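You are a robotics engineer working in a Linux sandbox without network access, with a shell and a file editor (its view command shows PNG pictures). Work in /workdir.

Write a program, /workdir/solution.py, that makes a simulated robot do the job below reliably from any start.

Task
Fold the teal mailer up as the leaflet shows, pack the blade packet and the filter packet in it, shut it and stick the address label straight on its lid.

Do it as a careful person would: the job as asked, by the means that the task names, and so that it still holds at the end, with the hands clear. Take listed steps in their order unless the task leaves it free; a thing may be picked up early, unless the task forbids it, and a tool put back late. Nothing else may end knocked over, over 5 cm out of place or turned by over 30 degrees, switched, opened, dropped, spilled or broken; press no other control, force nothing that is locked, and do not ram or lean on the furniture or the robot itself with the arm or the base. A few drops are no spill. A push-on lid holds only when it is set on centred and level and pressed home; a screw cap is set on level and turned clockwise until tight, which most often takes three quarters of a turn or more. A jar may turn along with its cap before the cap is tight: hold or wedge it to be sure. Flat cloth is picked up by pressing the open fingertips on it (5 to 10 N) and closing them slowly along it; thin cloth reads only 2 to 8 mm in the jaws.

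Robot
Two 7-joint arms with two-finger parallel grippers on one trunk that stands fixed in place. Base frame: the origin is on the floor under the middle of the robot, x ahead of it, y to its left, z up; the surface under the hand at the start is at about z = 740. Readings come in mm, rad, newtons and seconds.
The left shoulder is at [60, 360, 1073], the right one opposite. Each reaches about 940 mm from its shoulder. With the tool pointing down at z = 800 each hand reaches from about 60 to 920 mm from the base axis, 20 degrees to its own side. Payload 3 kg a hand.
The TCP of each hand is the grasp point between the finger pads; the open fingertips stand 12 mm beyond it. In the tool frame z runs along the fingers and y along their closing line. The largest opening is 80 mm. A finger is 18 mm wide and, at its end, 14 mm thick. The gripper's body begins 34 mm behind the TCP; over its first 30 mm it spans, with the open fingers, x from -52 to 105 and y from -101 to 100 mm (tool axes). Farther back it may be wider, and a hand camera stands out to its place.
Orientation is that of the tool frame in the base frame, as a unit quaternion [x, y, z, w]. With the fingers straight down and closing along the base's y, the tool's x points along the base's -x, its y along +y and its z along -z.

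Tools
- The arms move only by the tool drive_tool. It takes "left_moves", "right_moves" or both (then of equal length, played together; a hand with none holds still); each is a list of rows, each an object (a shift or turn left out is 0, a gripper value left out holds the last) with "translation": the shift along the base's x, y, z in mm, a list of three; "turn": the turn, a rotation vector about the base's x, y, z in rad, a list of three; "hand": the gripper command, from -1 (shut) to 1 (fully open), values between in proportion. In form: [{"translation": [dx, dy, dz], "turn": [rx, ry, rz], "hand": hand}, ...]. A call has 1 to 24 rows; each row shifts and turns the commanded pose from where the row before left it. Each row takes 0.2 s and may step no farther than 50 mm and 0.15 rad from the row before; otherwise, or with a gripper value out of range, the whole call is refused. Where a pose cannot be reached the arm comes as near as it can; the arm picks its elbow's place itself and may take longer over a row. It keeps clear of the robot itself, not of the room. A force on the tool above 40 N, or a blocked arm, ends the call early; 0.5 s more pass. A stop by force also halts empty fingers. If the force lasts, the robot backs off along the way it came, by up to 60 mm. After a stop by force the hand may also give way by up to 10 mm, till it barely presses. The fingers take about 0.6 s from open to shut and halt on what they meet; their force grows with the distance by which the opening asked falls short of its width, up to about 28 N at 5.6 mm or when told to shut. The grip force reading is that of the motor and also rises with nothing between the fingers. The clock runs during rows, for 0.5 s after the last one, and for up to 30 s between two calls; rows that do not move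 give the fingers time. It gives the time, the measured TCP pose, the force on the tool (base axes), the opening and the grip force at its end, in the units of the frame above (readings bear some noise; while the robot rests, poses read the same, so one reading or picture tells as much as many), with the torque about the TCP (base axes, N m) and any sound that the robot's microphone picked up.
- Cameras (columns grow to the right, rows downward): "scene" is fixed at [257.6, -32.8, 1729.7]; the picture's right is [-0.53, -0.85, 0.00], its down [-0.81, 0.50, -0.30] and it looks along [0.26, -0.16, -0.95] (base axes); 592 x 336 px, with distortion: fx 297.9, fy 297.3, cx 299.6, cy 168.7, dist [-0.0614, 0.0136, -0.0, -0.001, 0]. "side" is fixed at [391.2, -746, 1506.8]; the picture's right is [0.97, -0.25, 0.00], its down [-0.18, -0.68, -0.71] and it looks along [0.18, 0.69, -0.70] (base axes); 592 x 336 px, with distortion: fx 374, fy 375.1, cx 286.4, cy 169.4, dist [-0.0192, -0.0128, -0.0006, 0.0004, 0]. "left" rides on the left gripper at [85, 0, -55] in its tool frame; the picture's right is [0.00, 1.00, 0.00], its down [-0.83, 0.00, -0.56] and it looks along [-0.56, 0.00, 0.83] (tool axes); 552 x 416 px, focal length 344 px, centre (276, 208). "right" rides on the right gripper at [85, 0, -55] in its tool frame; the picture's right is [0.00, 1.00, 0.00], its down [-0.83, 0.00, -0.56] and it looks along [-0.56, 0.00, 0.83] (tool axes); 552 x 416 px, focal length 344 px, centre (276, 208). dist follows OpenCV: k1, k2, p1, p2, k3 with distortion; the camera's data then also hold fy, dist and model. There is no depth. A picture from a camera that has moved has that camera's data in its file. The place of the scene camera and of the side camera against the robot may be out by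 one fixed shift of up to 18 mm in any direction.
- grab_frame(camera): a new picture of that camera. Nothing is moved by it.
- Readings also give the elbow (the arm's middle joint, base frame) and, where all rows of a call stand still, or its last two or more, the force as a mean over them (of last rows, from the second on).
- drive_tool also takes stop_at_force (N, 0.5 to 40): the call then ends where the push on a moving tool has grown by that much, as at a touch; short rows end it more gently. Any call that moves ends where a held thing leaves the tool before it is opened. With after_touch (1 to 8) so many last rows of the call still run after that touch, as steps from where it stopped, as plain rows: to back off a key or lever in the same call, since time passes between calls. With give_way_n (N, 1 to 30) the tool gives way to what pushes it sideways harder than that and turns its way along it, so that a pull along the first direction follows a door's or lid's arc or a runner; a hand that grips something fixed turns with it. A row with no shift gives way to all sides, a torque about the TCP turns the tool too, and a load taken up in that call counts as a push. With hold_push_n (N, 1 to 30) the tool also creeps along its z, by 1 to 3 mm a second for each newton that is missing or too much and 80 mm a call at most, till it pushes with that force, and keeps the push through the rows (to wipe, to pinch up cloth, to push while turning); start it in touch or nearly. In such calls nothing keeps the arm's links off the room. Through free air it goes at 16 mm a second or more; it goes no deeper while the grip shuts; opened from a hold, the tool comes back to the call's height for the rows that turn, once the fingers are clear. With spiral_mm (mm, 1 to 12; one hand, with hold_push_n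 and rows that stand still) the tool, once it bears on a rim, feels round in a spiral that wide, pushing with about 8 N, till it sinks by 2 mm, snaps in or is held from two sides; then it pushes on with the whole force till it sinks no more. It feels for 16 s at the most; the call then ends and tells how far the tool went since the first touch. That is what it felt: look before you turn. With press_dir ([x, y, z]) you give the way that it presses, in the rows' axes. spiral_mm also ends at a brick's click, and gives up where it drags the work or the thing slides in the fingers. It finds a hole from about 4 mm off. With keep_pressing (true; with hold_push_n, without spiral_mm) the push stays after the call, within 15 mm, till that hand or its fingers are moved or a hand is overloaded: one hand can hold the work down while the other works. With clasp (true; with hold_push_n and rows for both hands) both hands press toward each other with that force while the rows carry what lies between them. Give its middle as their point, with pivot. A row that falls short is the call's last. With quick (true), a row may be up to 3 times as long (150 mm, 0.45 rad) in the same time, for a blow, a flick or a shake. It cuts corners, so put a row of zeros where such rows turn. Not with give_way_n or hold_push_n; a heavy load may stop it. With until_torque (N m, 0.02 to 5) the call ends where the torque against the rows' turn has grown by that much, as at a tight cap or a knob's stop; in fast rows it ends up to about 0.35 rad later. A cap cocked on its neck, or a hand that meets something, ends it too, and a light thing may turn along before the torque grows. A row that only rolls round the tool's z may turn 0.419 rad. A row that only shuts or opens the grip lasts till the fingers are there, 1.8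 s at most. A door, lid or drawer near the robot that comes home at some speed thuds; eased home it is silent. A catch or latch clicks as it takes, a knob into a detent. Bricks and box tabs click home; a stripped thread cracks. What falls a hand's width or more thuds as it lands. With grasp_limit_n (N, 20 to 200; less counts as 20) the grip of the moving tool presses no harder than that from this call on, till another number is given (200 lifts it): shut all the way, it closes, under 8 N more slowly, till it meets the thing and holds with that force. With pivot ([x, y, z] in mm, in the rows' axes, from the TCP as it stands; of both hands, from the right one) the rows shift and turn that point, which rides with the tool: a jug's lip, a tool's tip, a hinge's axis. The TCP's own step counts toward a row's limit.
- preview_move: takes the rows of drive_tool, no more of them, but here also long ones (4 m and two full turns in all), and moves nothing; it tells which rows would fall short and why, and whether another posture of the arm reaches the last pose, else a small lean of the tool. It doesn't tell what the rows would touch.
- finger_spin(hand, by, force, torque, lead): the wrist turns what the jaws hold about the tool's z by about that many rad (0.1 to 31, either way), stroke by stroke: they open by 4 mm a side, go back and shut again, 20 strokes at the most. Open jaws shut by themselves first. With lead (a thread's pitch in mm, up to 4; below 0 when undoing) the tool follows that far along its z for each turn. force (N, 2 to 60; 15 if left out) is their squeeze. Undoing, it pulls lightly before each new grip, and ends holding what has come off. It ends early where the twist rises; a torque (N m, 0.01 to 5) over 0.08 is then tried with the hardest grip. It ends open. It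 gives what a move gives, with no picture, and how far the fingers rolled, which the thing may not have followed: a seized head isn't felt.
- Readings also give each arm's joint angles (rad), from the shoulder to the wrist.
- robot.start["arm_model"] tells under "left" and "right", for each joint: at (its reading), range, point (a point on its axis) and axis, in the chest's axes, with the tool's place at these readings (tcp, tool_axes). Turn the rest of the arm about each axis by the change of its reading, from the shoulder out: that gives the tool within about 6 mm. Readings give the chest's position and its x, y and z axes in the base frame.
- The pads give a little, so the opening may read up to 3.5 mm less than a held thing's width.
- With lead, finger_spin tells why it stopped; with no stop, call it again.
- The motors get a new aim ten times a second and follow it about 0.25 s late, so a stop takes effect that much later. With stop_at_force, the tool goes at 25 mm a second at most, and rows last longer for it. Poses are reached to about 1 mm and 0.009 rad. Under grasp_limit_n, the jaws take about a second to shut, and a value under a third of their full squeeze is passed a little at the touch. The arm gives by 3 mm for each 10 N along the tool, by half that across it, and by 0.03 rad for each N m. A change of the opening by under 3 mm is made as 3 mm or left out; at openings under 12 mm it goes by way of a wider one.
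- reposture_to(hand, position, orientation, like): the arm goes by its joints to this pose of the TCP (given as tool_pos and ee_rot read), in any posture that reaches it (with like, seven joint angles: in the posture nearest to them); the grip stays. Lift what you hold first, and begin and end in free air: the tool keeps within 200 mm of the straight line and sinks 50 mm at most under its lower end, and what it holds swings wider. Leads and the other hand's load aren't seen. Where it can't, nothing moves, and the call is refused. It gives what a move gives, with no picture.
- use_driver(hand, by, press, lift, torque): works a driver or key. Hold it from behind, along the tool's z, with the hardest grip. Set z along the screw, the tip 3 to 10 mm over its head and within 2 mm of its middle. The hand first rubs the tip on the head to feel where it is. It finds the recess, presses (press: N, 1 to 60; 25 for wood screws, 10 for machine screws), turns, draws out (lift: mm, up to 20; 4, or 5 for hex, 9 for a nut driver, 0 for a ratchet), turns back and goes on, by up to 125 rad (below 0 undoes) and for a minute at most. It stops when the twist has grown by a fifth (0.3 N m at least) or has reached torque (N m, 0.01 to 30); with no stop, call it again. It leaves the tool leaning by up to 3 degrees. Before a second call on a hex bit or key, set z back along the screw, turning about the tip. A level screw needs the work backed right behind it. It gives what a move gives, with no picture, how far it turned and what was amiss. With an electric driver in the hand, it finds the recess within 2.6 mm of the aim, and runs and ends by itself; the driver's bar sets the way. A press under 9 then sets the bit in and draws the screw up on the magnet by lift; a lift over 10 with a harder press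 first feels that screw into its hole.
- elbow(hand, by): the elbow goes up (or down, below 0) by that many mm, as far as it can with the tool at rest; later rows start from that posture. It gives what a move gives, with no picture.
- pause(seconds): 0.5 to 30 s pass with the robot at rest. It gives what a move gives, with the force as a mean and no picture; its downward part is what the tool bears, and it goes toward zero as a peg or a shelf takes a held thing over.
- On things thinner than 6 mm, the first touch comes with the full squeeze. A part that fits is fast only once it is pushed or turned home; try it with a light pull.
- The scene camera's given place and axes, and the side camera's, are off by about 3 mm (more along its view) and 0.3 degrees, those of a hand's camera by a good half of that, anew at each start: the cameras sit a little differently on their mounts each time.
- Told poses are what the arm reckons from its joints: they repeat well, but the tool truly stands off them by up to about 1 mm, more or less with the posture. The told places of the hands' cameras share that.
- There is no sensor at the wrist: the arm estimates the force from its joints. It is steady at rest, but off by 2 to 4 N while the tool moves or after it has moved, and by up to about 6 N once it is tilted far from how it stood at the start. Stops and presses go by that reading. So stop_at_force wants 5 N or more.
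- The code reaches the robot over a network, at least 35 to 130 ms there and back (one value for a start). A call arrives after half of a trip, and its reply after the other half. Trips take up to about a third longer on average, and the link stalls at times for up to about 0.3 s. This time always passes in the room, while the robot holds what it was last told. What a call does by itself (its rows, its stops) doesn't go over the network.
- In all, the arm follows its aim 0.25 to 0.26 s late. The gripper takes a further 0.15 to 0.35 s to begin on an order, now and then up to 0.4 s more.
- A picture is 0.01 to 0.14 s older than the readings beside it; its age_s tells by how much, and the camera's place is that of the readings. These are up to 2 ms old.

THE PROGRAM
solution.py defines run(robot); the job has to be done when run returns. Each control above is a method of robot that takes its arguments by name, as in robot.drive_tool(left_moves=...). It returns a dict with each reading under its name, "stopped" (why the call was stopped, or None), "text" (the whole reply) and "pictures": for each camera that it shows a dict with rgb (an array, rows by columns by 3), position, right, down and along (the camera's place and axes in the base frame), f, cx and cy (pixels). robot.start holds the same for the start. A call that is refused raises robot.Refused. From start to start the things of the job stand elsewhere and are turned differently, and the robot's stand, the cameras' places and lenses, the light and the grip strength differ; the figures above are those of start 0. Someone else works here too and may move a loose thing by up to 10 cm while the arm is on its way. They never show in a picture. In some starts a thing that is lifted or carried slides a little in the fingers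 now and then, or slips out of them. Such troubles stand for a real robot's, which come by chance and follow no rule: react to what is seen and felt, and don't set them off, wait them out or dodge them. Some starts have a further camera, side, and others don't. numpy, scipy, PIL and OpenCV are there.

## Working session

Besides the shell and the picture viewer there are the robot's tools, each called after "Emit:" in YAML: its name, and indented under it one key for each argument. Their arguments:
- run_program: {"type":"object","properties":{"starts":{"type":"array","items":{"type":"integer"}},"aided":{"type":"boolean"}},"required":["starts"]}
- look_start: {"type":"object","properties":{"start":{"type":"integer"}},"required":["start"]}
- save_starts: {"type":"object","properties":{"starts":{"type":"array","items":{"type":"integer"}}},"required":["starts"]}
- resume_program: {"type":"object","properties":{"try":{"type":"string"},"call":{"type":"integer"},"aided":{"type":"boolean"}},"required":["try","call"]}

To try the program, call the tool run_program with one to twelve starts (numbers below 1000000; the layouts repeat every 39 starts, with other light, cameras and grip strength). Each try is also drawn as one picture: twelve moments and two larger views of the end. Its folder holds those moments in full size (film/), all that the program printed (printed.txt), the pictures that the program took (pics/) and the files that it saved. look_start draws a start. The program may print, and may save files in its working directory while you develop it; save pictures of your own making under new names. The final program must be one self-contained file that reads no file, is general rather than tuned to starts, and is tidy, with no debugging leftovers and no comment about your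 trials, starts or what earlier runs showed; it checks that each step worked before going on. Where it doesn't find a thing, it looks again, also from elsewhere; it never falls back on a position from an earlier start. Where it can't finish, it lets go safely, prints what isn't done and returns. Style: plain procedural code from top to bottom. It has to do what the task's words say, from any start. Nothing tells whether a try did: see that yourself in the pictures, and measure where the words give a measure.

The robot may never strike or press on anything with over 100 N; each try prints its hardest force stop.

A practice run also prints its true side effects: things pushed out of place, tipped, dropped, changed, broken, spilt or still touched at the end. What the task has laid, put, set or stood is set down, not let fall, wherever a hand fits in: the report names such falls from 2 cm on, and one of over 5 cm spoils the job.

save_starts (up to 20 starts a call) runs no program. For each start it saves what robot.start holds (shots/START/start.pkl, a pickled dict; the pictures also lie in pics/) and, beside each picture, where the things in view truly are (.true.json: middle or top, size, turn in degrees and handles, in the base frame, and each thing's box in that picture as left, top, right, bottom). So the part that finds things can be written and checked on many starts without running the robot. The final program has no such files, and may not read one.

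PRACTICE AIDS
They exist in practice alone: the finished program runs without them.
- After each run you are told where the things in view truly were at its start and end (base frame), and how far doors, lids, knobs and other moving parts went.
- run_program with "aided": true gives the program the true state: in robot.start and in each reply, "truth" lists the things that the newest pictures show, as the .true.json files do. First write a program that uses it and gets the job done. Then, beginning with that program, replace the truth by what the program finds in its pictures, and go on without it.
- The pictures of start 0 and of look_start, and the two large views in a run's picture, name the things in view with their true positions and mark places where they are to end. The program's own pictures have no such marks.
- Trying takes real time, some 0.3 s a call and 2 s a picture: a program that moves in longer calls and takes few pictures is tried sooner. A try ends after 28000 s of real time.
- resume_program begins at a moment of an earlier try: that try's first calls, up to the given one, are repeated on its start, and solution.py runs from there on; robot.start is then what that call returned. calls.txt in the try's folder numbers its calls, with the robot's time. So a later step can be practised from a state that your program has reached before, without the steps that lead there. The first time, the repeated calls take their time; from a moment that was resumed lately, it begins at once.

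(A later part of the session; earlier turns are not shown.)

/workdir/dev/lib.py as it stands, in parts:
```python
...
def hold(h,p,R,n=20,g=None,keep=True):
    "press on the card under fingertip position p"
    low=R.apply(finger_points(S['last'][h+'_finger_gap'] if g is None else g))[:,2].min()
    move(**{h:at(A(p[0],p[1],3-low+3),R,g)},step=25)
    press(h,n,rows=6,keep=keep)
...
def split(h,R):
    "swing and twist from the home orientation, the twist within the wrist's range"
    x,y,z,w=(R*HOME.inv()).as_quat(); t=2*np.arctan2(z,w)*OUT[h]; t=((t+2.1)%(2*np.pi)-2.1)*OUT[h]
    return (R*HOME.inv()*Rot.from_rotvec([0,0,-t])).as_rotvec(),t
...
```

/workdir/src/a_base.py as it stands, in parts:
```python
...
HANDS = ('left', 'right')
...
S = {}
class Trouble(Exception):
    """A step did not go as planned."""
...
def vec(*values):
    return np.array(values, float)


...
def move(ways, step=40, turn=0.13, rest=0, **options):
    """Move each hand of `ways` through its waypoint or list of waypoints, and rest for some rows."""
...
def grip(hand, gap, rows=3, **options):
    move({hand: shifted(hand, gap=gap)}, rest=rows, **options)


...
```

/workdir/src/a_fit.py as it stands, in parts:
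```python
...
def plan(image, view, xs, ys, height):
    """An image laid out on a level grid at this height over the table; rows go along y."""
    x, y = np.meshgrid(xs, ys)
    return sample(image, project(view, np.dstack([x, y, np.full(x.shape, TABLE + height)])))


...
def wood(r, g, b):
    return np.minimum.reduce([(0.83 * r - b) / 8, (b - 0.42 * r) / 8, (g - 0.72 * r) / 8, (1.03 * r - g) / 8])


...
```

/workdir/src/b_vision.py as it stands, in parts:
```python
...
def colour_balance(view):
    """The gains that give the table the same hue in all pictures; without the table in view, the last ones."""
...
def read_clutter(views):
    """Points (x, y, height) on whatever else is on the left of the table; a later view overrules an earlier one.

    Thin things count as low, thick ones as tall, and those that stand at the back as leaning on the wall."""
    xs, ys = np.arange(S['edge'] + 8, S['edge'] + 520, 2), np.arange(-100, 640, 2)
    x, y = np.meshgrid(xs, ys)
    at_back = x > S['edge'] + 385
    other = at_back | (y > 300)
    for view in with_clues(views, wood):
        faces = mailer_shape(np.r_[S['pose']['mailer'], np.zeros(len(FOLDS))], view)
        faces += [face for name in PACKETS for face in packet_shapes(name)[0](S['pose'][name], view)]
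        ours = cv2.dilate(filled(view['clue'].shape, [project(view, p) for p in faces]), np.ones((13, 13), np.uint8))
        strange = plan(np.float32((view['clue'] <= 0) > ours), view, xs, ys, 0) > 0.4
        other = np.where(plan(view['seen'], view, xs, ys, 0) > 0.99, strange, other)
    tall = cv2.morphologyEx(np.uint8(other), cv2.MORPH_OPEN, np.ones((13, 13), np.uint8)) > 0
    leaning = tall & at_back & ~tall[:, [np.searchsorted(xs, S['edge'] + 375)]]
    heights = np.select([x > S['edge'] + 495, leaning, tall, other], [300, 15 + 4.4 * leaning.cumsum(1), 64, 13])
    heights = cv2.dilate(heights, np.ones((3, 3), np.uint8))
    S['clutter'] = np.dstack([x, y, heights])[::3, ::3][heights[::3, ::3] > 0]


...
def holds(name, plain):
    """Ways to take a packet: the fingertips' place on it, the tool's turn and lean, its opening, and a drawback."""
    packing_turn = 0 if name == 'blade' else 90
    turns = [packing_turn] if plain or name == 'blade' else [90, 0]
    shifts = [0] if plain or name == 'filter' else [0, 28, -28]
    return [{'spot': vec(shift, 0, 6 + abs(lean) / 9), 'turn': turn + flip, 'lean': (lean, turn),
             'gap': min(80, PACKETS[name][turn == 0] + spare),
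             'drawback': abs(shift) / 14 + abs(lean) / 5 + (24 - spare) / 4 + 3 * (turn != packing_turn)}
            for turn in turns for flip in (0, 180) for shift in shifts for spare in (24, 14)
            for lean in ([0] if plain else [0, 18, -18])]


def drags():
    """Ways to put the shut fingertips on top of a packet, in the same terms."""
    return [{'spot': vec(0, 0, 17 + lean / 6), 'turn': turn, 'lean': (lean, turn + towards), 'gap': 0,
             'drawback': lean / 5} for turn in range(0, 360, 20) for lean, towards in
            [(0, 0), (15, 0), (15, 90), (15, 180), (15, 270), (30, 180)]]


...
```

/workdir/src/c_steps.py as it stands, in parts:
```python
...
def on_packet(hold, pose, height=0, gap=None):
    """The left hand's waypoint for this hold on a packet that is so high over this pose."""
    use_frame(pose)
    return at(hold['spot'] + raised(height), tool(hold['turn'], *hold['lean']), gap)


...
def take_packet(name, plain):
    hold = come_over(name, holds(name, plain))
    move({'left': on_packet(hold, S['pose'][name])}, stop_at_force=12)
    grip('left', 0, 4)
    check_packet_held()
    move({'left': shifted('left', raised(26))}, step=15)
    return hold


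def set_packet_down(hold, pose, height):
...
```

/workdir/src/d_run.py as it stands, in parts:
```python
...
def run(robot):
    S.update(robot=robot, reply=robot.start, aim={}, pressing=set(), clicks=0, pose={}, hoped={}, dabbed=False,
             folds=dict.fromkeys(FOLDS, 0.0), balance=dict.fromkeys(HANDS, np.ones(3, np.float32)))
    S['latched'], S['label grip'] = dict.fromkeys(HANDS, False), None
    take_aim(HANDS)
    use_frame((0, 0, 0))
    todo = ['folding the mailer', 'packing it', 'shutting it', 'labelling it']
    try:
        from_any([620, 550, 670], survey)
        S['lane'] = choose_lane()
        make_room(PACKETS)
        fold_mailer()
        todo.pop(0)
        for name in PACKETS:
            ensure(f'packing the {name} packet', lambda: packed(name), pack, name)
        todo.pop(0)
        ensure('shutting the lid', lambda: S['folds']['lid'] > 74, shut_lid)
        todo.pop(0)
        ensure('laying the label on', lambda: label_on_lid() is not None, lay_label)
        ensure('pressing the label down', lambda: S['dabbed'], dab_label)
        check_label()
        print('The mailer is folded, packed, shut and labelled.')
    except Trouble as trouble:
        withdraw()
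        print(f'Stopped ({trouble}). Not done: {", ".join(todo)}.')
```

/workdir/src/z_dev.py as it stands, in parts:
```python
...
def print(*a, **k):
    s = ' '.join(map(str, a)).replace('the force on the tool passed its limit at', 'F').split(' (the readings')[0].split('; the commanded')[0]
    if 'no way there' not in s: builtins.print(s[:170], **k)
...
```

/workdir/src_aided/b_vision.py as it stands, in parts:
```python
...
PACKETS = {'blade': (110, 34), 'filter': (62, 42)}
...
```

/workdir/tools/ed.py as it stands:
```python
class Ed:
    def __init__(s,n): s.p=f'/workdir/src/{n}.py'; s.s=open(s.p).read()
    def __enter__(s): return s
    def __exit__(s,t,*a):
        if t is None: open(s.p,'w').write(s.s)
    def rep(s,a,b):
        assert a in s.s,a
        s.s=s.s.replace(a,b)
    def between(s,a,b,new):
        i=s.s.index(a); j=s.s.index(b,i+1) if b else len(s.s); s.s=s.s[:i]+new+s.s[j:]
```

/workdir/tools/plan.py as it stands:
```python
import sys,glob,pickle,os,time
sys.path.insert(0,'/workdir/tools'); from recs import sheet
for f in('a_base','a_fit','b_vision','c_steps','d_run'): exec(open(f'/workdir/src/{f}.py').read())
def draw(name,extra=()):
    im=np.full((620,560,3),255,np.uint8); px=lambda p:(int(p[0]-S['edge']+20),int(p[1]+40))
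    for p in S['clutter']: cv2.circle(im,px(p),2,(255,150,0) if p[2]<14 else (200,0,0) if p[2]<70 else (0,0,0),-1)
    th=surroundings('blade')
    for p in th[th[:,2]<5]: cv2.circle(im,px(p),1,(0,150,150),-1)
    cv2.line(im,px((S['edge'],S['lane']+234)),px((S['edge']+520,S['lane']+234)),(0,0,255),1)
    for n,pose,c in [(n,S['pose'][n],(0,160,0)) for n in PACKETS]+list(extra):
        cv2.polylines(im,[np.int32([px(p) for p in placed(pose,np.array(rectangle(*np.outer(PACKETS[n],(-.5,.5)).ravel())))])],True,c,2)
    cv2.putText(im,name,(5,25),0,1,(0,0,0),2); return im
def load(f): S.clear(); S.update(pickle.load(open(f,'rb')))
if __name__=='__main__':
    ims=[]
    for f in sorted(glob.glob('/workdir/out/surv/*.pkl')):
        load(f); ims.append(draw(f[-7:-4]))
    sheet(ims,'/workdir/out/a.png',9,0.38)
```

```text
truly, at the end (base frame, mm): teal mailer middle [537.0, -42.0, 741.0], turned 86.0 degrees; blade packet middle [509.0, -41.0, 751.0], turned -94.0 degrees; teal mailer inside top [533.0, -41.0, 743.0], turned 86.0 degrees; filter packet middle [550.0, -42.0, 751.0], turned 86.0 degrees; address label middle [536.0, -19.0, 799.0], turned -94.0 degrees; teal mailer left wall top middle [530.0, -127.0, 800.0], turned to 89.8 degrees (shut 90.0, open 0.0); teal mailer right wall top middle [543.0, 43.0, 800.0], turned to 88.3 degrees (shut 90.0, open 0.0); teal mailer left outer wall middle [530.0, -130.0, 771.0], turned to 89.5 degrees (shut 90.0, open 0.0); teal mailer right outer wall middle [543.0, 47.0, 771.0], turned to 89.5 degrees (shut 90.0, open 0.0); teal mailer left lid wing middle [530.0, -118.0, 776.0], turned to 91.3 degrees (shut 90.0, open 0.0); teal mailer right lid wing middle [542.0, 34.0, 776.0], turned to 92.4 degrees (shut 90.0,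 open 0.0); teal mailer left front ear middle [561.0, -129.0, 769.0], turned to 89.5 degrees (shut 90.0, open 0.0); teal mailer left inner wall middle [530.0, -123.0, 771.0], turned to 89.4 degrees (shut 90.0, open 0.0); teal mailer right inner wall middle [543.0, 39.0, 771.0], turned to 91.0 degrees (shut 90.0, open 0.0); teal mailer right back ear middle [513.0, 45.0, 769.0], turned to 89.5 degrees (shut 90.0, open 0.0); teal mailer left back ear middle [501.0, -124.0, 769.0], turned to 89.5 degrees (shut 90.0, open 0.0)
truly, parts that move: teal mailer left lid wing turns from 90 (shut) to 0 (open) degrees: 0 at the start, 0 to 153.5 on the way, 91.3 at the end; teal mailer lid turns from 90 (shut) to 0 (open) degrees: -0 at the start, -132.6 to 91.5 on the way, 91.3 at the end; teal mailer tuck flap turns from 90 (shut) to 0 (open) degrees: -0 at the start, -18.1 to 171.1 on the way, 88.2 at the end; teal mailer back wall turns from 90 (shut) to 0 (open) degrees: -0 at the start, -0.1 to 135.3 on the way, 91.2 at the end; teal mailer left back ear turns from 90 (shut) to 0 (open) degrees: 0 at the start, -1.8 to 135.4 on the way, 89.5 at the end; teal mailer right lid wing turns from 90 (shut) to 0 (open) degrees: 0 at the start, 0 to 155.2 on the way, 92.4 at the end; teal mailer right back ear turns from 90 (shut) to 0 (open) degrees: 0 at the start, -1.4 to 134.4 on the way, 89.5 at the end; teal mailer left outer wall turns from 90 (shut) to 0 (open) degrees: -0 at the start, -0.2 to 90.5 on the way, 89.5 at the end
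The mailer is folded, packed, shut and labelled.

start 860: the program ran to its end; ended at 1085 s after 539 calls; force stops 0; side effects: none; picture: runs/088_start860/film.png
truly, at the start (base frame, mm): teal mailer middle [664.0, -96.0, 741.0], turned 66.0 degrees; blade packet middle [675.0, 259.0, 748.0], turned -173.0 degrees; teal mailer inside top [660.0, -94.0, 743.0], turned 66.0 degrees; filter packet middle [576.0, 174.0, 748.0], turned -49.0 degrees; address label middle [794.0, -359.0, 815.0], turned -73.0 degrees; teal mailer left inner wall middle [589.0, -261.0, 741.0], turned to 0.0 degrees (shut 90.0, open 0.0); teal mailer left wall top middle [602.0, -232.0, 741.0], turned to 0.0 degrees (shut 90.0, open 0.0); red charging lead middle [603.0, 405.0, 743.0]; teal mailer left outer wall middle [615.0, -203.0, 741.0], turned to -0.0 degrees (shut 90.0, open 0.0); teal mailer left front ear middle [693.0, -228.0, 741.0], turned to -0.0 degrees (shut 90.0, open 0.0); teal mailer right lid wing middle [554.0, 62.0, 741.0], turned to 0.0 degrees (shut 90.0, open 0.0); teal mailer left back ear middle [545.0, -161.0, 741.0], turned to 0.0 degrees (shut 90.0, open 0.0); yellow charging plug middle [724.0, 381.0, 746.0], turned -90.0 degrees; teal mailer right back ear middle [635.0, 37.0, 741.0], turned to 0.0 degrees (shut 90.0, open 0.0); yellow charging plug middle [724.0, 429.0, 746.0], turned -90.0 degrees; teal mailer left lid wing middle [473.0, -117.0, 741.0], turned to 0.0 degrees (shut 90.0, open 0.0)
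truly, at the end (base frame, mm): teal mailer middle [536.0, -41.0, 741.0], turned 86.0 degrees; blade packet middle [508.0, -38.0, 751.0], turned 87.0 degrees; teal mailer inside top [532.0, -41.0, 743.0], turned 86.0 degrees; filter packet middle [550.0, -40.0, 751.0], turned -93.0 degrees; address label middle [536.0, -21.0, 799.0], turned -92.0 degrees; teal mailer left wall top middle [531.0, -126.0, 800.0], turned to 89.4 degrees (shut 90.0, open 0.0); teal mailer right wall top middle [541.0, 44.0, 800.0], turned to 88.9 degrees (shut 90.0, open 0.0); teal mailer left outer wall middle [531.0, -129.0, 771.0], turned to 89.5 degrees (shut 90.0, open 0.0); teal mailer left lid wing middle [531.0, -117.0, 776.0], turned to 92.5 degrees (shut 90.0, open 0.0); teal mailer right outer wall middle [541.0, 47.0, 771.0], turned to 89.5 degrees (shut 90.0, open 0.0); teal mailer left front ear middle [561.0, -128.0, 769.0], turned to 89.5 degrees (shut 90.0, open 0.0); teal mailer right lid wing middle [540.0, 35.0, 776.0], turned to 92.0 degrees (shut 90.0, open 0.0); teal mailer left inner wall middle [531.0, -122.0, 771.0], turned to 89.9 degrees (shut 90.0, open 0.0); teal mailer right inner wall middle [541.0, 40.0, 771.0], turned to 90.4 degrees (shut 90.0, open 0.0); teal mailer right back ear middle [512.0, 46.0, 769.0], turned to 89.5 degrees (shut 90.0, open 0.0); teal mailer left back ear middle [501.0, -124.0, 769.0], turned to 89.5 degrees (shut 90.0, open 0.0)
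truly, parts that move: teal mailer left inner wall turns from 90 (shut) to 0 (open) degrees: 0 at the start, 0 to 108.6 on the way, 89.9 at the end; teal mailer left wall top turns from 90 (shut) to 0 (open) degrees: 0 at the start, 0 to 99 on the way, 89.4 at the end; teal mailer left outer wall turns from 90 (shut) to 0 (open) degrees: -0 at the start, -0 to 90.4 on the way, 89.5 at the end; teal mailer left front ear turns from 90 (shut) to 0 (open) degrees: -0 at the start, -55.5 to 150.5 on the way, 89.5 at the end; teal mailer right lid wing turns from 90 (shut) to 0 (open) degrees: 0 at the start, 0 to 154.6 on the way, 92 at the end; teal mailer left back ear turns from 90 (shut) to 0 (open) degrees: 0 at the start, -3.5 to 135.8 on the way, 89.5 at the end; teal mailer right back ear turns from 90 (shut) to 0 (open) degrees: 0 at the start, -1.1 to 135 on the way, 89.5 at the end; teal mailer left lid wing turns from 90 (shut) to 0 (open) degrees: 0 at the start, 0 to 155.3 on the way, 92.5 at the end
Trying from elsewhere: reposture_to was refused: it found no way there; nothing moved
Trying from elsewhere: reposture_to was refused: it found no way there; nothing moved
Trying from elsewhere: reposture_to was refused: it found no way there; nothing moved
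Trying from elsewhere: reposture_to was refused: it found no way there; nothing moved
Trying from elsewhere: reposture_to was refused: it found no way there; nothing moved
Trying from elsewhere: reposture_to was refused: it found no way there; nothing moved
Trying from elsewhere: reposture_to was refused: it found no way there; nothing moved
Trying from elsewhere: reposture_to was refused: it found no way there; nothing moved
Trying from elsewhere: reposture_to was refused: it found no way there; nothing moved
Trying from elsewhere: reposture_to was refused: it found no way there; nothing moved
Trying from elsewhere: reposture_to was refused: it found no way there; nothing moved
Trying from elsewhere: reposture_to was refused: it found no way there; nothing moved
Trying from elsewhere: reposture_to was refused: it found no way there; nothing moved
Trying from elsewhere: reposture_to was refused: it found no way there; nothing moved
The mailer is folded, packed, shut and labelled.
```

```bash
cd /workdir; awk 'NR<150 {printf "%s:%s%s ", $1, substr($4,1,1), $2}' runs/088_start888/calls.txt; echo; ls runs/088_start888/pics | grep png | head -60 | tr '\n' ' '
```

```text
1:r2.3 2:d3.8 3:g3.9 4:r6.7 5:d8.1 6:g8.3 7:r12.6 8:r16.9 9:d18.3 10:g18.5 11:g18.6 12:r24.7 13:d28.2 14:g28.3 15:d29.9 16:g30.0 17:d31.7 18:d33.3 19:d35.6 20:d36.6 21:d38.7 22:d40.4 23:d42.3 24:d43.7 25:d45.5 26:g45.7 27:d47.0 28:r50.0 29:d53.1 30:g53.2 31:d54.7 32:g54.8 33:d56.5 34:d58.2 35:d59.7 36:d61.3 37:d62.5 38:r65.4 39:r66.7 40:d68.2 41:g68.3 42:g68.4 43:r70.6 44:d73.8 45:g73.9 46:d75.4 47:g75.5 48:d77.2 49:d79.1 50:d80.5 51:d82.3 52:d83.5 53:r86.4 54:r87.3 55:d88.7 56:g88.8 57:g89.0 58:r91.5 59:d94.8 60:g95.0 61:d96.5 62:g96.6 63:d98.3 64:d100.2 65:d101.7 66:d103.3 67:d104.5 68:r107.4 69:r108.3 70:d109.8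 71:g109.9 72:g110.1 73:r112.5 74:d115.6 75:g115.7 76:d117.2 77:g117.3 78:d119.1 79:d120.9 80:d122.3 81:d124.2 82:d125.4 83:r128.2 84:r129.1 85:d130.6 86:g130.7 87:g130.8 88:r133.1 89:d136.2 90:g136.3 91:d137.8 92:g137.9 93:d139.7 94:d141.7 95:d143.2 96:d144.8 97:d146.2 98:r149.0 99:r150.0 100:d151.4 101:g151.6 102:g151.7 103:r154.2 104:d157.5 105:g157.6 106:d159.1 107:g159.2 108:d161.0 109:d162.6 110:d164.6 111:d165.6 112:d169.6 113:d171.7 114:d173.5 115:d175.0 116:d176.6 117:g176.7 118:d178.0 119:r179.8 120:r180.7 121:d182.2 122:g182.3 123:g182.4 124:r185.4 125:r187.2 126:d188.4 127:g188.6 128:g188.7 129:d191.7 130:d194.4 131:d195.4 132:d196.3 133:d197.5 134:d202.9 135:d203.8 136:d205.2 137:d206.4 138:r208.1 139:r209.5 140:d211.6 141:g211.7 142:g211.8 143:r214.4 144:r215.6 145:d217.4 146:g217.5 147:g217.7 148:d220.6 149:d223.2 
000_left.png 000_right.png 000_scene.png 000_side.png 003_left.png 007_right.png 013_left.png 014_right.png 018_left.png 021_left.png 033_left.png 038_left.png 040_left.png 052_left.png 053_right.png 057_left.png 059_left.png 070_left.png 071_right.png 075_left.png 078_left.png 089_left.png 090_right.png 094_left.png 096_left.png 107_left.png 108_right.png 112_left.png 114_left.png 124_left.png 125_right.png 129_left.png 131_left.png 143_left.png 149_left.png 150_right.png 154_left.png 155_right.png 170_left.png 171_right.png 176_left.png 177_right.png 190_left.png 191_right.png 213_left.png 214_right.png 231_left.png 232_right.png 253_left.png 254_right.png 271_left.png 272_right.png 296_left.png 297_right.png 321_left.png 322_right.png 349_left.png 350_right.png 364_left.png 365_right.png 
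```

View /workdir/runs/088_start888/film.png

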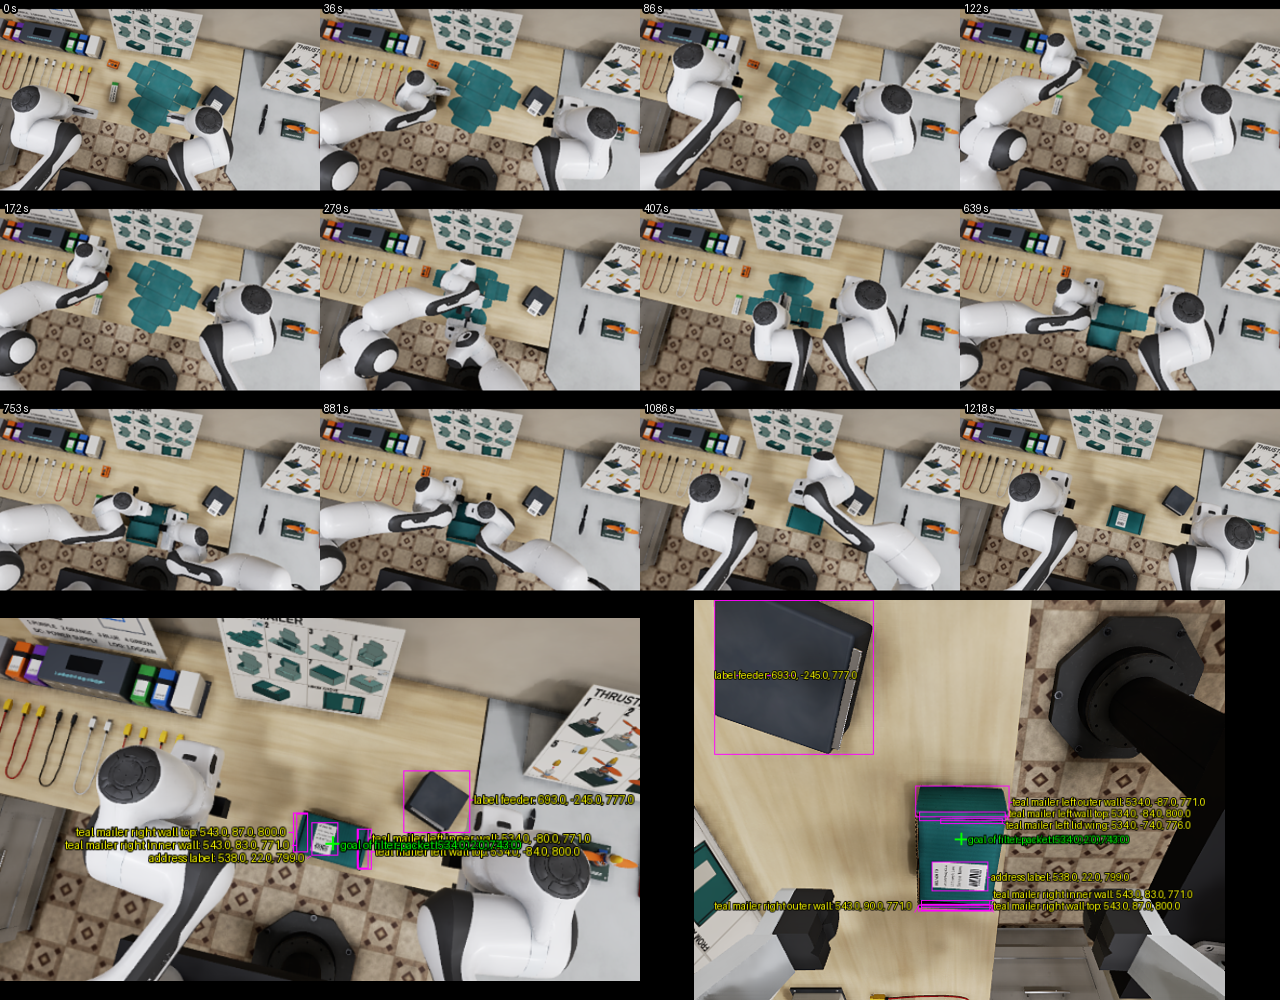

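```bash
cd /workdir; cat tools/surv_cache.py; sed -n '/^def wood/,/^def /p' src/a_fit.py; python - <<'EOF'
import cv2,numpy as np
ims=[cv2.imread(f'/workdir/runs/088_start888/pics/{n}_left.png') for n in ('003','013','038','040')]
cv2.imwrite('/workdir/out/a.png',np.vstack([np.hstack(ims[:2]),np.hstack(ims[2:])]))
EOF
```

```text
import sys,glob,json,pickle,os
from multiprocessing import Pool
for f in('a_base','a_fit','b_vision','c_steps','d_run'): exec(open(f'/workdir/src/{f}.py').read())
def one(run):
    out=f'/workdir/out/surv/{os.path.basename(run)}.pkl'
    if os.path.exists(out): return
    fs=[f for f in sorted(glob.glob(run+'/pics/*.png')) if not os.path.basename(f).startswith('000')][:4]
    S.clear(); S.update(pose={},hoped={},folds=dict.fromkeys(FOLDS,0.0),balance=dict.fromkeys(HANDS,np.ones(3,np.float32)))
    V=[]
    for f in fs:
        v={k:np.array(x) if isinstance(x,list) else x for k,x in json.load(open(f[:-3]+'json')).items()}; v.update(rgb=cv2.imread(f)[...,::-1].copy(),hand=f.split('_')[-1][:-4],gap=80.); v['balance']=colour_balance(v); V.append(v)
    read_blank(V); read_edge(V); read_label([V[1]],vec(S['edge']+280,-350,-90),180)
    for n in PACKETS: read_packet(n,[V[0],V[2]],vec(S['edge']+240,240,0),220)
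    read_clutter([V[2],V[0]]); S['lane']=choose_lane(); S['pics']=fs
    pickle.dump(dict(S),open(out,'wb'))
os.makedirs('/workdir/out/surv',exist_ok=True)
with Pool(4) as p: p.map(one,sorted(sum((glob.glob('/workdir/runs/%s_*'%r) for r in sys.argv[1:]),[])))
def wood(r, g, b):
    return np.minimum.reduce([(0.83 * r - b) / 8, (b - 0.42 * r) / 8, (g - 0.72 * r) / 8, (1.03 * r - g) / 8])


def block(length, width, foot, top):
```

View /workdir/out/a.png

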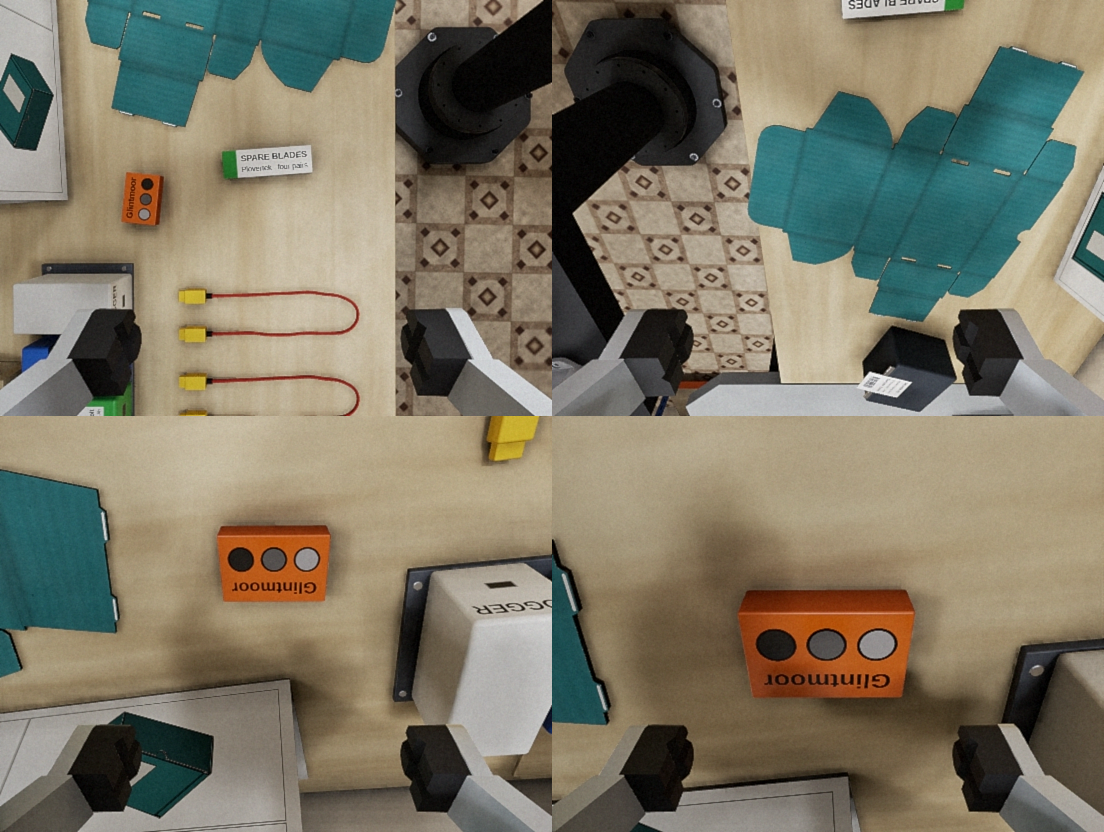

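```bash
cd /workdir; cat > /tmp/e6.py <<'EOF'
from ed import Ed
with Ed('b_vision') as e:
    e.rep('''    tall = cv2.morphologyEx(np.uint8(other), cv2.MORPH_OPEN, np.ones((13, 13), np.uint8)) > 0
''', '''    joined = cv2.morphologyEx(np.uint8(other & (x > S['edge'] + 310)), cv2.MORPH_CLOSE, np.ones((21, 1), np.uint8))
    tall = cv2.morphologyEx(joined | other, cv2.MORPH_OPEN, np.ones((13, 13), np.uint8)) > 0
''')
    e.rep('''    Thin things count as low, thick ones as tall, and those that stand at the back as leaning on the wall."""''',
          '''    Thin things count as low, thick ones as tall, and those that stand at the back as leaning on the wall.
    Towards the back, narrow gaps are closed, since the shaded side of a pale thing looks like wood."""''')
    s = open('/workdir/src/b_vision.py').read()
    old = s[s.index("    return [{'spot': vec(shift, 0, 6"):s.index("def drags():")]
    e.rep(old, '''    return [{'spot': vec(shift, 0, 6 + abs(lean) / 9), 'turn': turn + flip, 'lean': (lean, turn),
             'gap': min(80, PACKETS[name][turn == 0] + spare), 'kind': (name, turn, shift, lean),
             'drawback': abs(shift) / 14 + abs(lean) / 5 + (24 - spare) / 4 + 3 * (turn != packing_turn)
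             + 8 * S['blocked'].count((name, turn, shift, lean))}
            for turn in turns for flip in (0, 180) for shift in shifts for spare in (24, 14)
            for lean in ([0] if plain else [0, 18, -18])]


''')
with Ed('c_steps') as e:
    e.rep('''    move({'left': on_packet(hold, S['pose'][name])}, stop_at_force=12)
    grip('left', 0, 4)
''', '''    try:
        move({'left': on_packet(hold, S['pose'][name])}, stop_at_force=12)
    except Trouble:
        S['blocked'].append(hold['kind'])
        raise
    grip('left', 0, 4)
''')
with Ed('d_run') as e:
    e.rep("S['latched'], S['label grip'] = dict.fromkeys(HANDS, False), None", "S['latched'], S['label grip'], S['blocked'] = dict.fromkeys(HANDS, False), None, []")
EOF
PYTHONPATH=tools python /tmp/e6.py
sed -i "s/read_label(\[V\[1\]\],vec(S\['edge'\]+280,-350,-90),180)/read_label([V[1]],find_feeder([V[1]],vec(S['edge']+280,-350,-90),180))/; s/^with Pool(4) as p: p.map(one,/def safe(r):\n    try: one(r)\n    except Trouble as t: print(r,t)\nwith Pool(2) as p: p.map(safe,/; s/S.update(pose={},/S.update(blocked=[],pose={},/" tools/surv_cache.py
mv out/surv out/surv_old; time python tools/surv_cache.py 081 082 088; python tools/plan.py
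```

```text
/workdir/runs/081_start809 the label is not to be seen
real	1m51.230s
user	3m15.582s
sys	0m3.873s
```

View /workdir/out/a.png

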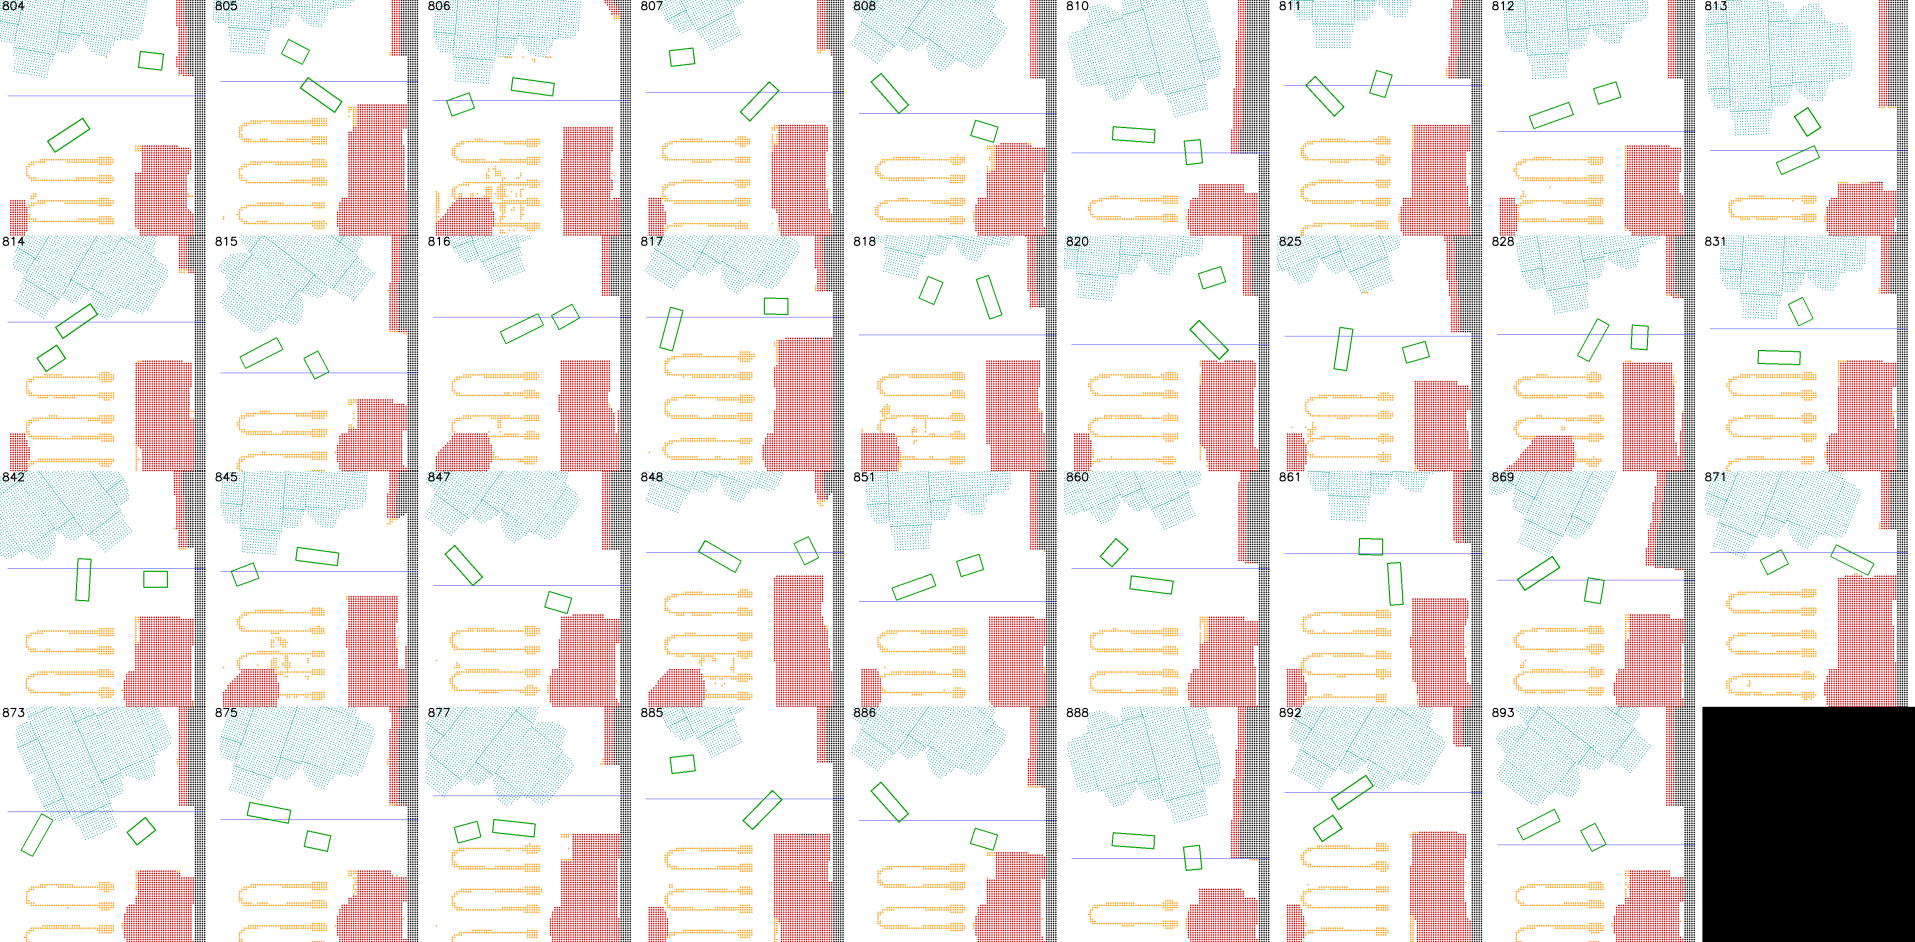

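```bash
cd /workdir; sed -i 's/np.ones((21, 1), np.uint8))/np.ones((21, 21), np.uint8))/' src/b_vision.py; python - <<'EOF'
import sys; sys.path.insert(0,'/workdir/tools')
exec(open('/workdir/tools/plan.py').read().split("if __name__")[0])
import json
for f in sorted(glob.glob('/workdir/out/surv/*.pkl')):
    load(f); V=[]
    for p in S['pics']:
        v={k:np.array(x) if isinstance(x,list) else x for k,x in json.load(open(p[:-3]+'json')).items()}; v.update(rgb=cv2.imread(p)[...,::-1].copy(),hand=p.split('_')[-1][:-4],gap=80.); v['balance']=colour_balance(v); V.append(v)
    read_clutter([V[2],V[0]]); pickle.dump(dict(S),open(f,'wb'))
EOF
(python tools/plansim.py 3 > /tmp/p1.txt &  python tools/plansim.py 4 > /tmp/p2.txt & wait); sed 's/ [0-9]s//g' /tmp/p1.txt | grep -E "drag|FAIL|NO|\| .*->|r[0-6]/|/[0-6] "; echo; grep -E "FAIL|NO" /tmp/p2.txt
cat > /tmp/stop.py <<'EOF'

def fold_mailer(): raise SystemExit
_run2 = run
def run(robot):
    try: _run2(robot)
    except SystemExit: print('test end', np.round(S['pose']['feeder']))
_come = come_over
def come_over(name, ways):
    h = _come(name, ways); print(name, np.round(S['pose'][name]), h['turn'], h['lean'], h['gap']); return h
_lal = look_at_label
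def look_at_label():
    print('label fallback', np.round(S['pose']['feeder'])); return _lal()
_rl = read_label
def read_label(views, feeder):
    if not D.get('rl'):
        D['rl'] = 1; raise Trouble('forced')
    _rl(views, feeder)
EOF
tools/mkdev /tmp/stop.py
```

```text
808 465 b->(75,259,180) r14/14 | bok14 drag(14) f->(303,115,0) r14/14 fok14
817 463 b->(75,259,0) r14/14 drag(14) f->(219,263,0) r14/14 | bok14 fok14
825 413 b->(75,259,0) r14/14 | bok14 f->(303,154,0) r14/14 fok14
842 464 b->(123,259,0) r14/14 | bok14 drag(14) f->(303,171,0) r14/14 fok14
847 467 b->(75,259,180) r14/14 | bok14 f->(303,123,0) r9/14 fok14
848 315 b->(75,259,0) r14/14 drag(14) f->(279,263,0) r12/14 | bok14 fok7
886 463 b->(75,259,180) r14/14 | bok14 f->(303,121,0) r8/14 fok14

1989 solution.py
```

Emit:
run_program:
  starts: [888,809]

```text
start 888: the program ran to its end; ended at 85 s after 51 calls; force stops 0; side effects: none; picture: runs/089_start888/film.png
truly, at the start (base frame, mm): teal mailer middle [728.0, 52.0, 741.0], turned 75.0 degrees; blade packet middle [629.0, 313.0, 748.0], turned -176.0 degrees; teal mailer inside top [724.0, 53.0, 743.0], turned 75.0 degrees; filter packet middle [785.0, 358.0, 748.0], turned -96.0 degrees; address label middle [651.0, -228.0, 815.0], turned -112.0 degrees; teal mailer left lid wing middle [543.0, -1.0, 741.0], turned to 0.0 degrees (shut 90.0, open 0.0); teal mailer left back ear middle [621.0, -32.0, 741.0], turned to 0.0 degrees (shut 90.0, open 0.0); teal mailer left inner wall middle [682.0, -124.0, 741.0], turned to 0.0 degrees (shut 90.0, open 0.0); teal mailer left wall top middle [690.0, -93.0, 741.0], turned to 0.0 degrees (shut 90.0, open 0.0); teal mailer left outer wall middle [698.0, -62.0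, 741.0], turned to -0.0 degrees (shut 90.0, open 0.0); label feeder middle [693.0, -245.0, 777.0], turned -112.0 degrees; teal mailer lid middle [569.0, 94.0, 741.0], turned to -0.0 degrees (shut 90.0, open 0.0); teal mailer back wall middle [647.0, 73.0, 741.0], turned to -0.0 degrees (shut 90.0, open 0.0); teal mailer tuck flap middle [493.0, 113.0, 741.0], turned to -0.0 degrees (shut 90.0, open 0.0); red charging lead middle [603.0, 505.0, 743.0]; teal mailer right lid wing middle [593.0, 189.0, 741.0], turned to 0.0 degrees (shut 90.0, open 0.0)
truly, at the end (base frame, mm): teal mailer middle [728.0, 52.0, 741.0], turned 75.0 degrees; blade packet middle [541.0, 383.0, 748.0], turned 180.0 degrees; teal mailer inside top [724.0, 53.0, 743.0], turned 75.0 degrees; filter packet middle [720.0, 388.0, 748.0], turned 2.0 degrees; address label middle [651.0, -228.0, 815.0], turned -112.0 degrees; label feeder middle [693.0, -245.0, 777.0], turned -112.0 degrees; teal mailer left inner wall middle [682.0, -124.0, 741.0], turned to 0.0 degrees (shut 90.0, open 0.0); teal mailer right lid wing middle [593.0, 189.0, 741.0], turned to 0.0 degrees (shut 90.0, open 0.0); teal mailer left wall top middle [690.0, -93.0, 741.0], turned to 0.0 degrees (shut 90.0, open 0.0); teal mailer left back ear middle [621.0, -32.0, 741.0], turned to 0.0 degrees (shut 90.0, open 0.0); teal mailer right back ear middle [676.0, 178.0, 741.0], turned to 0.0 degrees (shut 90.0, open 0.0); teal mailer left outer wall middle [698.0, -62.0, 741.0], turned to -0.0 degrees (shut 90.0, open 0.0); teal mailer left lid wing middle [543.0, -1.0, 741.0], turned to 0.0 degrees (shut 90.0, open 0.0); teal mailer right inner wall middle [774.0, 228.0, 741.0], turned to 0.0 degrees (shut 90.0, open 0.0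); teal mailer right wall top middle [766.0, 197.0, 741.0], turned to 0.0 degrees (shut 90.0, open 0.0); red charging lead middle [603.0, 505.0, 743.0]
truly, parts that move: teal mailer left lid wing turns from 90 (shut) to 0 (open) degrees: 0 at the start, 0 to 0 on the way, 0 at the end; teal mailer left back ear turns from 90 (shut) to 0 (open) degrees: 0 at the start, 0 to 0 on the way, 0 at the end; teal mailer left inner wall turns from 90 (shut) to 0 (open) degrees: 0 at the start, 0 to 0 on the way, 0 at the end; teal mailer left wall top turns from 90 (shut) to 0 (open) degrees: 0 at the start, 0 to 0 on the way, 0 at the end; teal mailer left outer wall turns from 90 (shut) to 0 (open) degrees: -0 at the start, -0 to -0 on the way, -0 at the end; teal mailer lid turns from 90 (shut) to 0 (open) degrees: -0 at the start, -0 to -0 on the way, -0 at the end; teal mailer back wall turns from 90 (shut) to 0 (open) degrees: -0 at the start, -0 to -0 on the way, -0 at the end; teal mailer tuck flap turns from 90 (shut) to 0 (open) degrees: -0 at the start, -0 to -0 on the way, -0 at the end
label fallback [ 695. -242. -120.]
14 28s edge 467 [728.  53.  75.]  mount [-1.2  2. ] [0.5 0.9]
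blade [629. 312.   4.] 180 (0, 0) 58
filter [785. 358.  84.] 0 (-18, 0) 66
test end [ 694. -245. -113.]

start 809: the program ran to its end; ended at 112 s after 64 calls; force stops 0; side effects: none; picture: runs/089_start809/film.png
truly, at the start (base frame, mm): teal mailer middle [429.0, -145.0, 741.0], turned -70.0 degrees; blade packet middle [509.0, 182.0, 748.0], turned -150.0 degrees; teal mailer inside top [433.0, -143.0, 743.0], turned -70.0 degrees; filter packet middle [738.0, 166.0, 748.0], turned -116.0 degrees; address label middle [458.0, -462.0, 815.0], turned -66.0 degrees; label feeder middle [500.0, -444.0, 777.0], turned -66.0 degrees; teal mailer right inner wall middle [492.0, -315.0, 741.0], turned to 0.0 degrees (shut 90.0, open 0.0); teal mailer right wall top middle [481.0, -285.0, 741.0], turned to 0.0 degrees (shut 90.0, open 0.0); teal mailer right outer wall middle [470.0, -255.0, 741.0], turned to -0.0 degrees (shut 90.0, open 0.0); teal mailer right front ear middle [390.0, -275.0, 741.0], turned to -0.0 degrees (shut 90.0, open 0.0); teal mailer right back ear middle [544.0, -218.0, 741.0], turned to 0.0 degrees (shut 90.0, open 0.0); teal mailer right lid wing middle [618.0, -180.0, 741.0], turned to 0.0 degrees (shut 90.0, open 0.0); teal mailer left lid wing middle [550.0, 5.0, 741.0], turned to 0.0 degrees (shut 90.0, open 0.0); yellow charging plug middle [574.0, 281.0, 746.0], turned -90.0 degrees; teal mailer front wall middle [352.0, -173.0, 741.0], turned to 0.0 degrees (shut 90.0, open 0.0); teal mailer back wall middle [507.0, -116.0, 741.0], turned to -0.0 degrees (shut 90.0, open 0.0)
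truly, at the end (base frame, mm): teal mailer middle [429.0, -145.0, 741.0], turned -70.0 degrees; blade packet middle [393.0, 199.0, 748.0], turned 179.0 degrees; teal mailer inside top [433.0, -143.0, 743.0], turned -70.0 degrees; filter packet middle [532.0, 204.0, 748.0], turned 0.0 degrees; address label middle [458.0, -462.0, 815.0], turned -66.0 degrees; label feeder middle [500.0, -444.0, 777.0], turned -66.0 degrees; teal mailer right inner wall middle [492.0, -315.0, 741.0], turned to 0.0 degrees (shut 90.0, open 0.0); teal mailer right wall top middle [481.0, -285.0, 741.0], turned to 0.0 degrees (shut 90.0, open 0.0); teal mailer right outer wall middle [470.0, -255.0, 741.0], turned to -0.0 degrees (shut 90.0, open 0.0); teal mailer right front ear middle [390.0, -275.0, 741.0], turned to -0.0 degrees (shut 90.0, open 0.0); teal mailer left back ear middle [468.0, -14.0, 741.0], turned to 0.0 degrees (shut 90.0, open 0.0); teal mailer left lid wing middle [550.0, 5.0, 741.0], turned to 0.0 degrees (shut 90.0, open 0.0); teal mailer left inner wall middle [366.0, 26.0, 741.0], turned to 0.0 degrees (shut 90.0, open 0.0); teal mailer left wall top middle [377.0, -4.0, 741.0], turned to 0.0 degrees (shut 90.0, open 0.0); teal mailer left outer wall middle [389.0, -34.0, 741.0], turned to -0.0 degrees (shut 90.0, open 0.0); teal mailer right back ear middle [544.0, -218.0, 741.0], turned to 0.0 degrees (shut 90.0, open 0.0)
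truly, parts that move: teal mailer right inner wall turns from 90 (shut) to 0 (open) degrees: 0 at the start, 0 to 0 on the way, 0 at the end; teal mailer right wall top turns from 90 (shut) to 0 (open) degrees: 0 at the start, 0 to 0 on the way, 0 at the end; teal mailer right outer wall turns from 90 (shut) to 0 (open) degrees: -0 at the start, -0 to -0 on the way, -0 at the end; teal mailer right front ear turns from 90 (shut) to 0 (open) degrees: -0 at the start, -0 to -0 on the way, -0 at the end; teal mailer right back ear turns from 90 (shut) to 0 (open) degrees: 0 at the start, 0 to 0 on the way, 0 at the end; teal mailer right lid wing turns from 90 (shut) to 0 (open) degrees: 0 at the start, 0 to 0 on the way, 0 at the end; teal mailer left lid wing turns from 90 (shut) to 0 (open) degrees: 0 at the start, 0 to 0 on the way, 0 at the end; teal mailer front wall turns from 90 (shut) to 0 (open) degrees: 0 at the start, 0 to 0 on the way, 0 at the end
label fallback [ 421. -530. -120.]
14 28s edge 313 [ 429. -145.  -70.]  mount [-4.1  1.4] [-0.8 -1.5]
blade [505. 180.  30.] 180 (0, 0) 58
filter [734. 166.  64.] 100 (15, 190) 0
filter [649. 168.  63.] 0 (-18, 0) 66
test end [ 500. -446.  -66.]
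```

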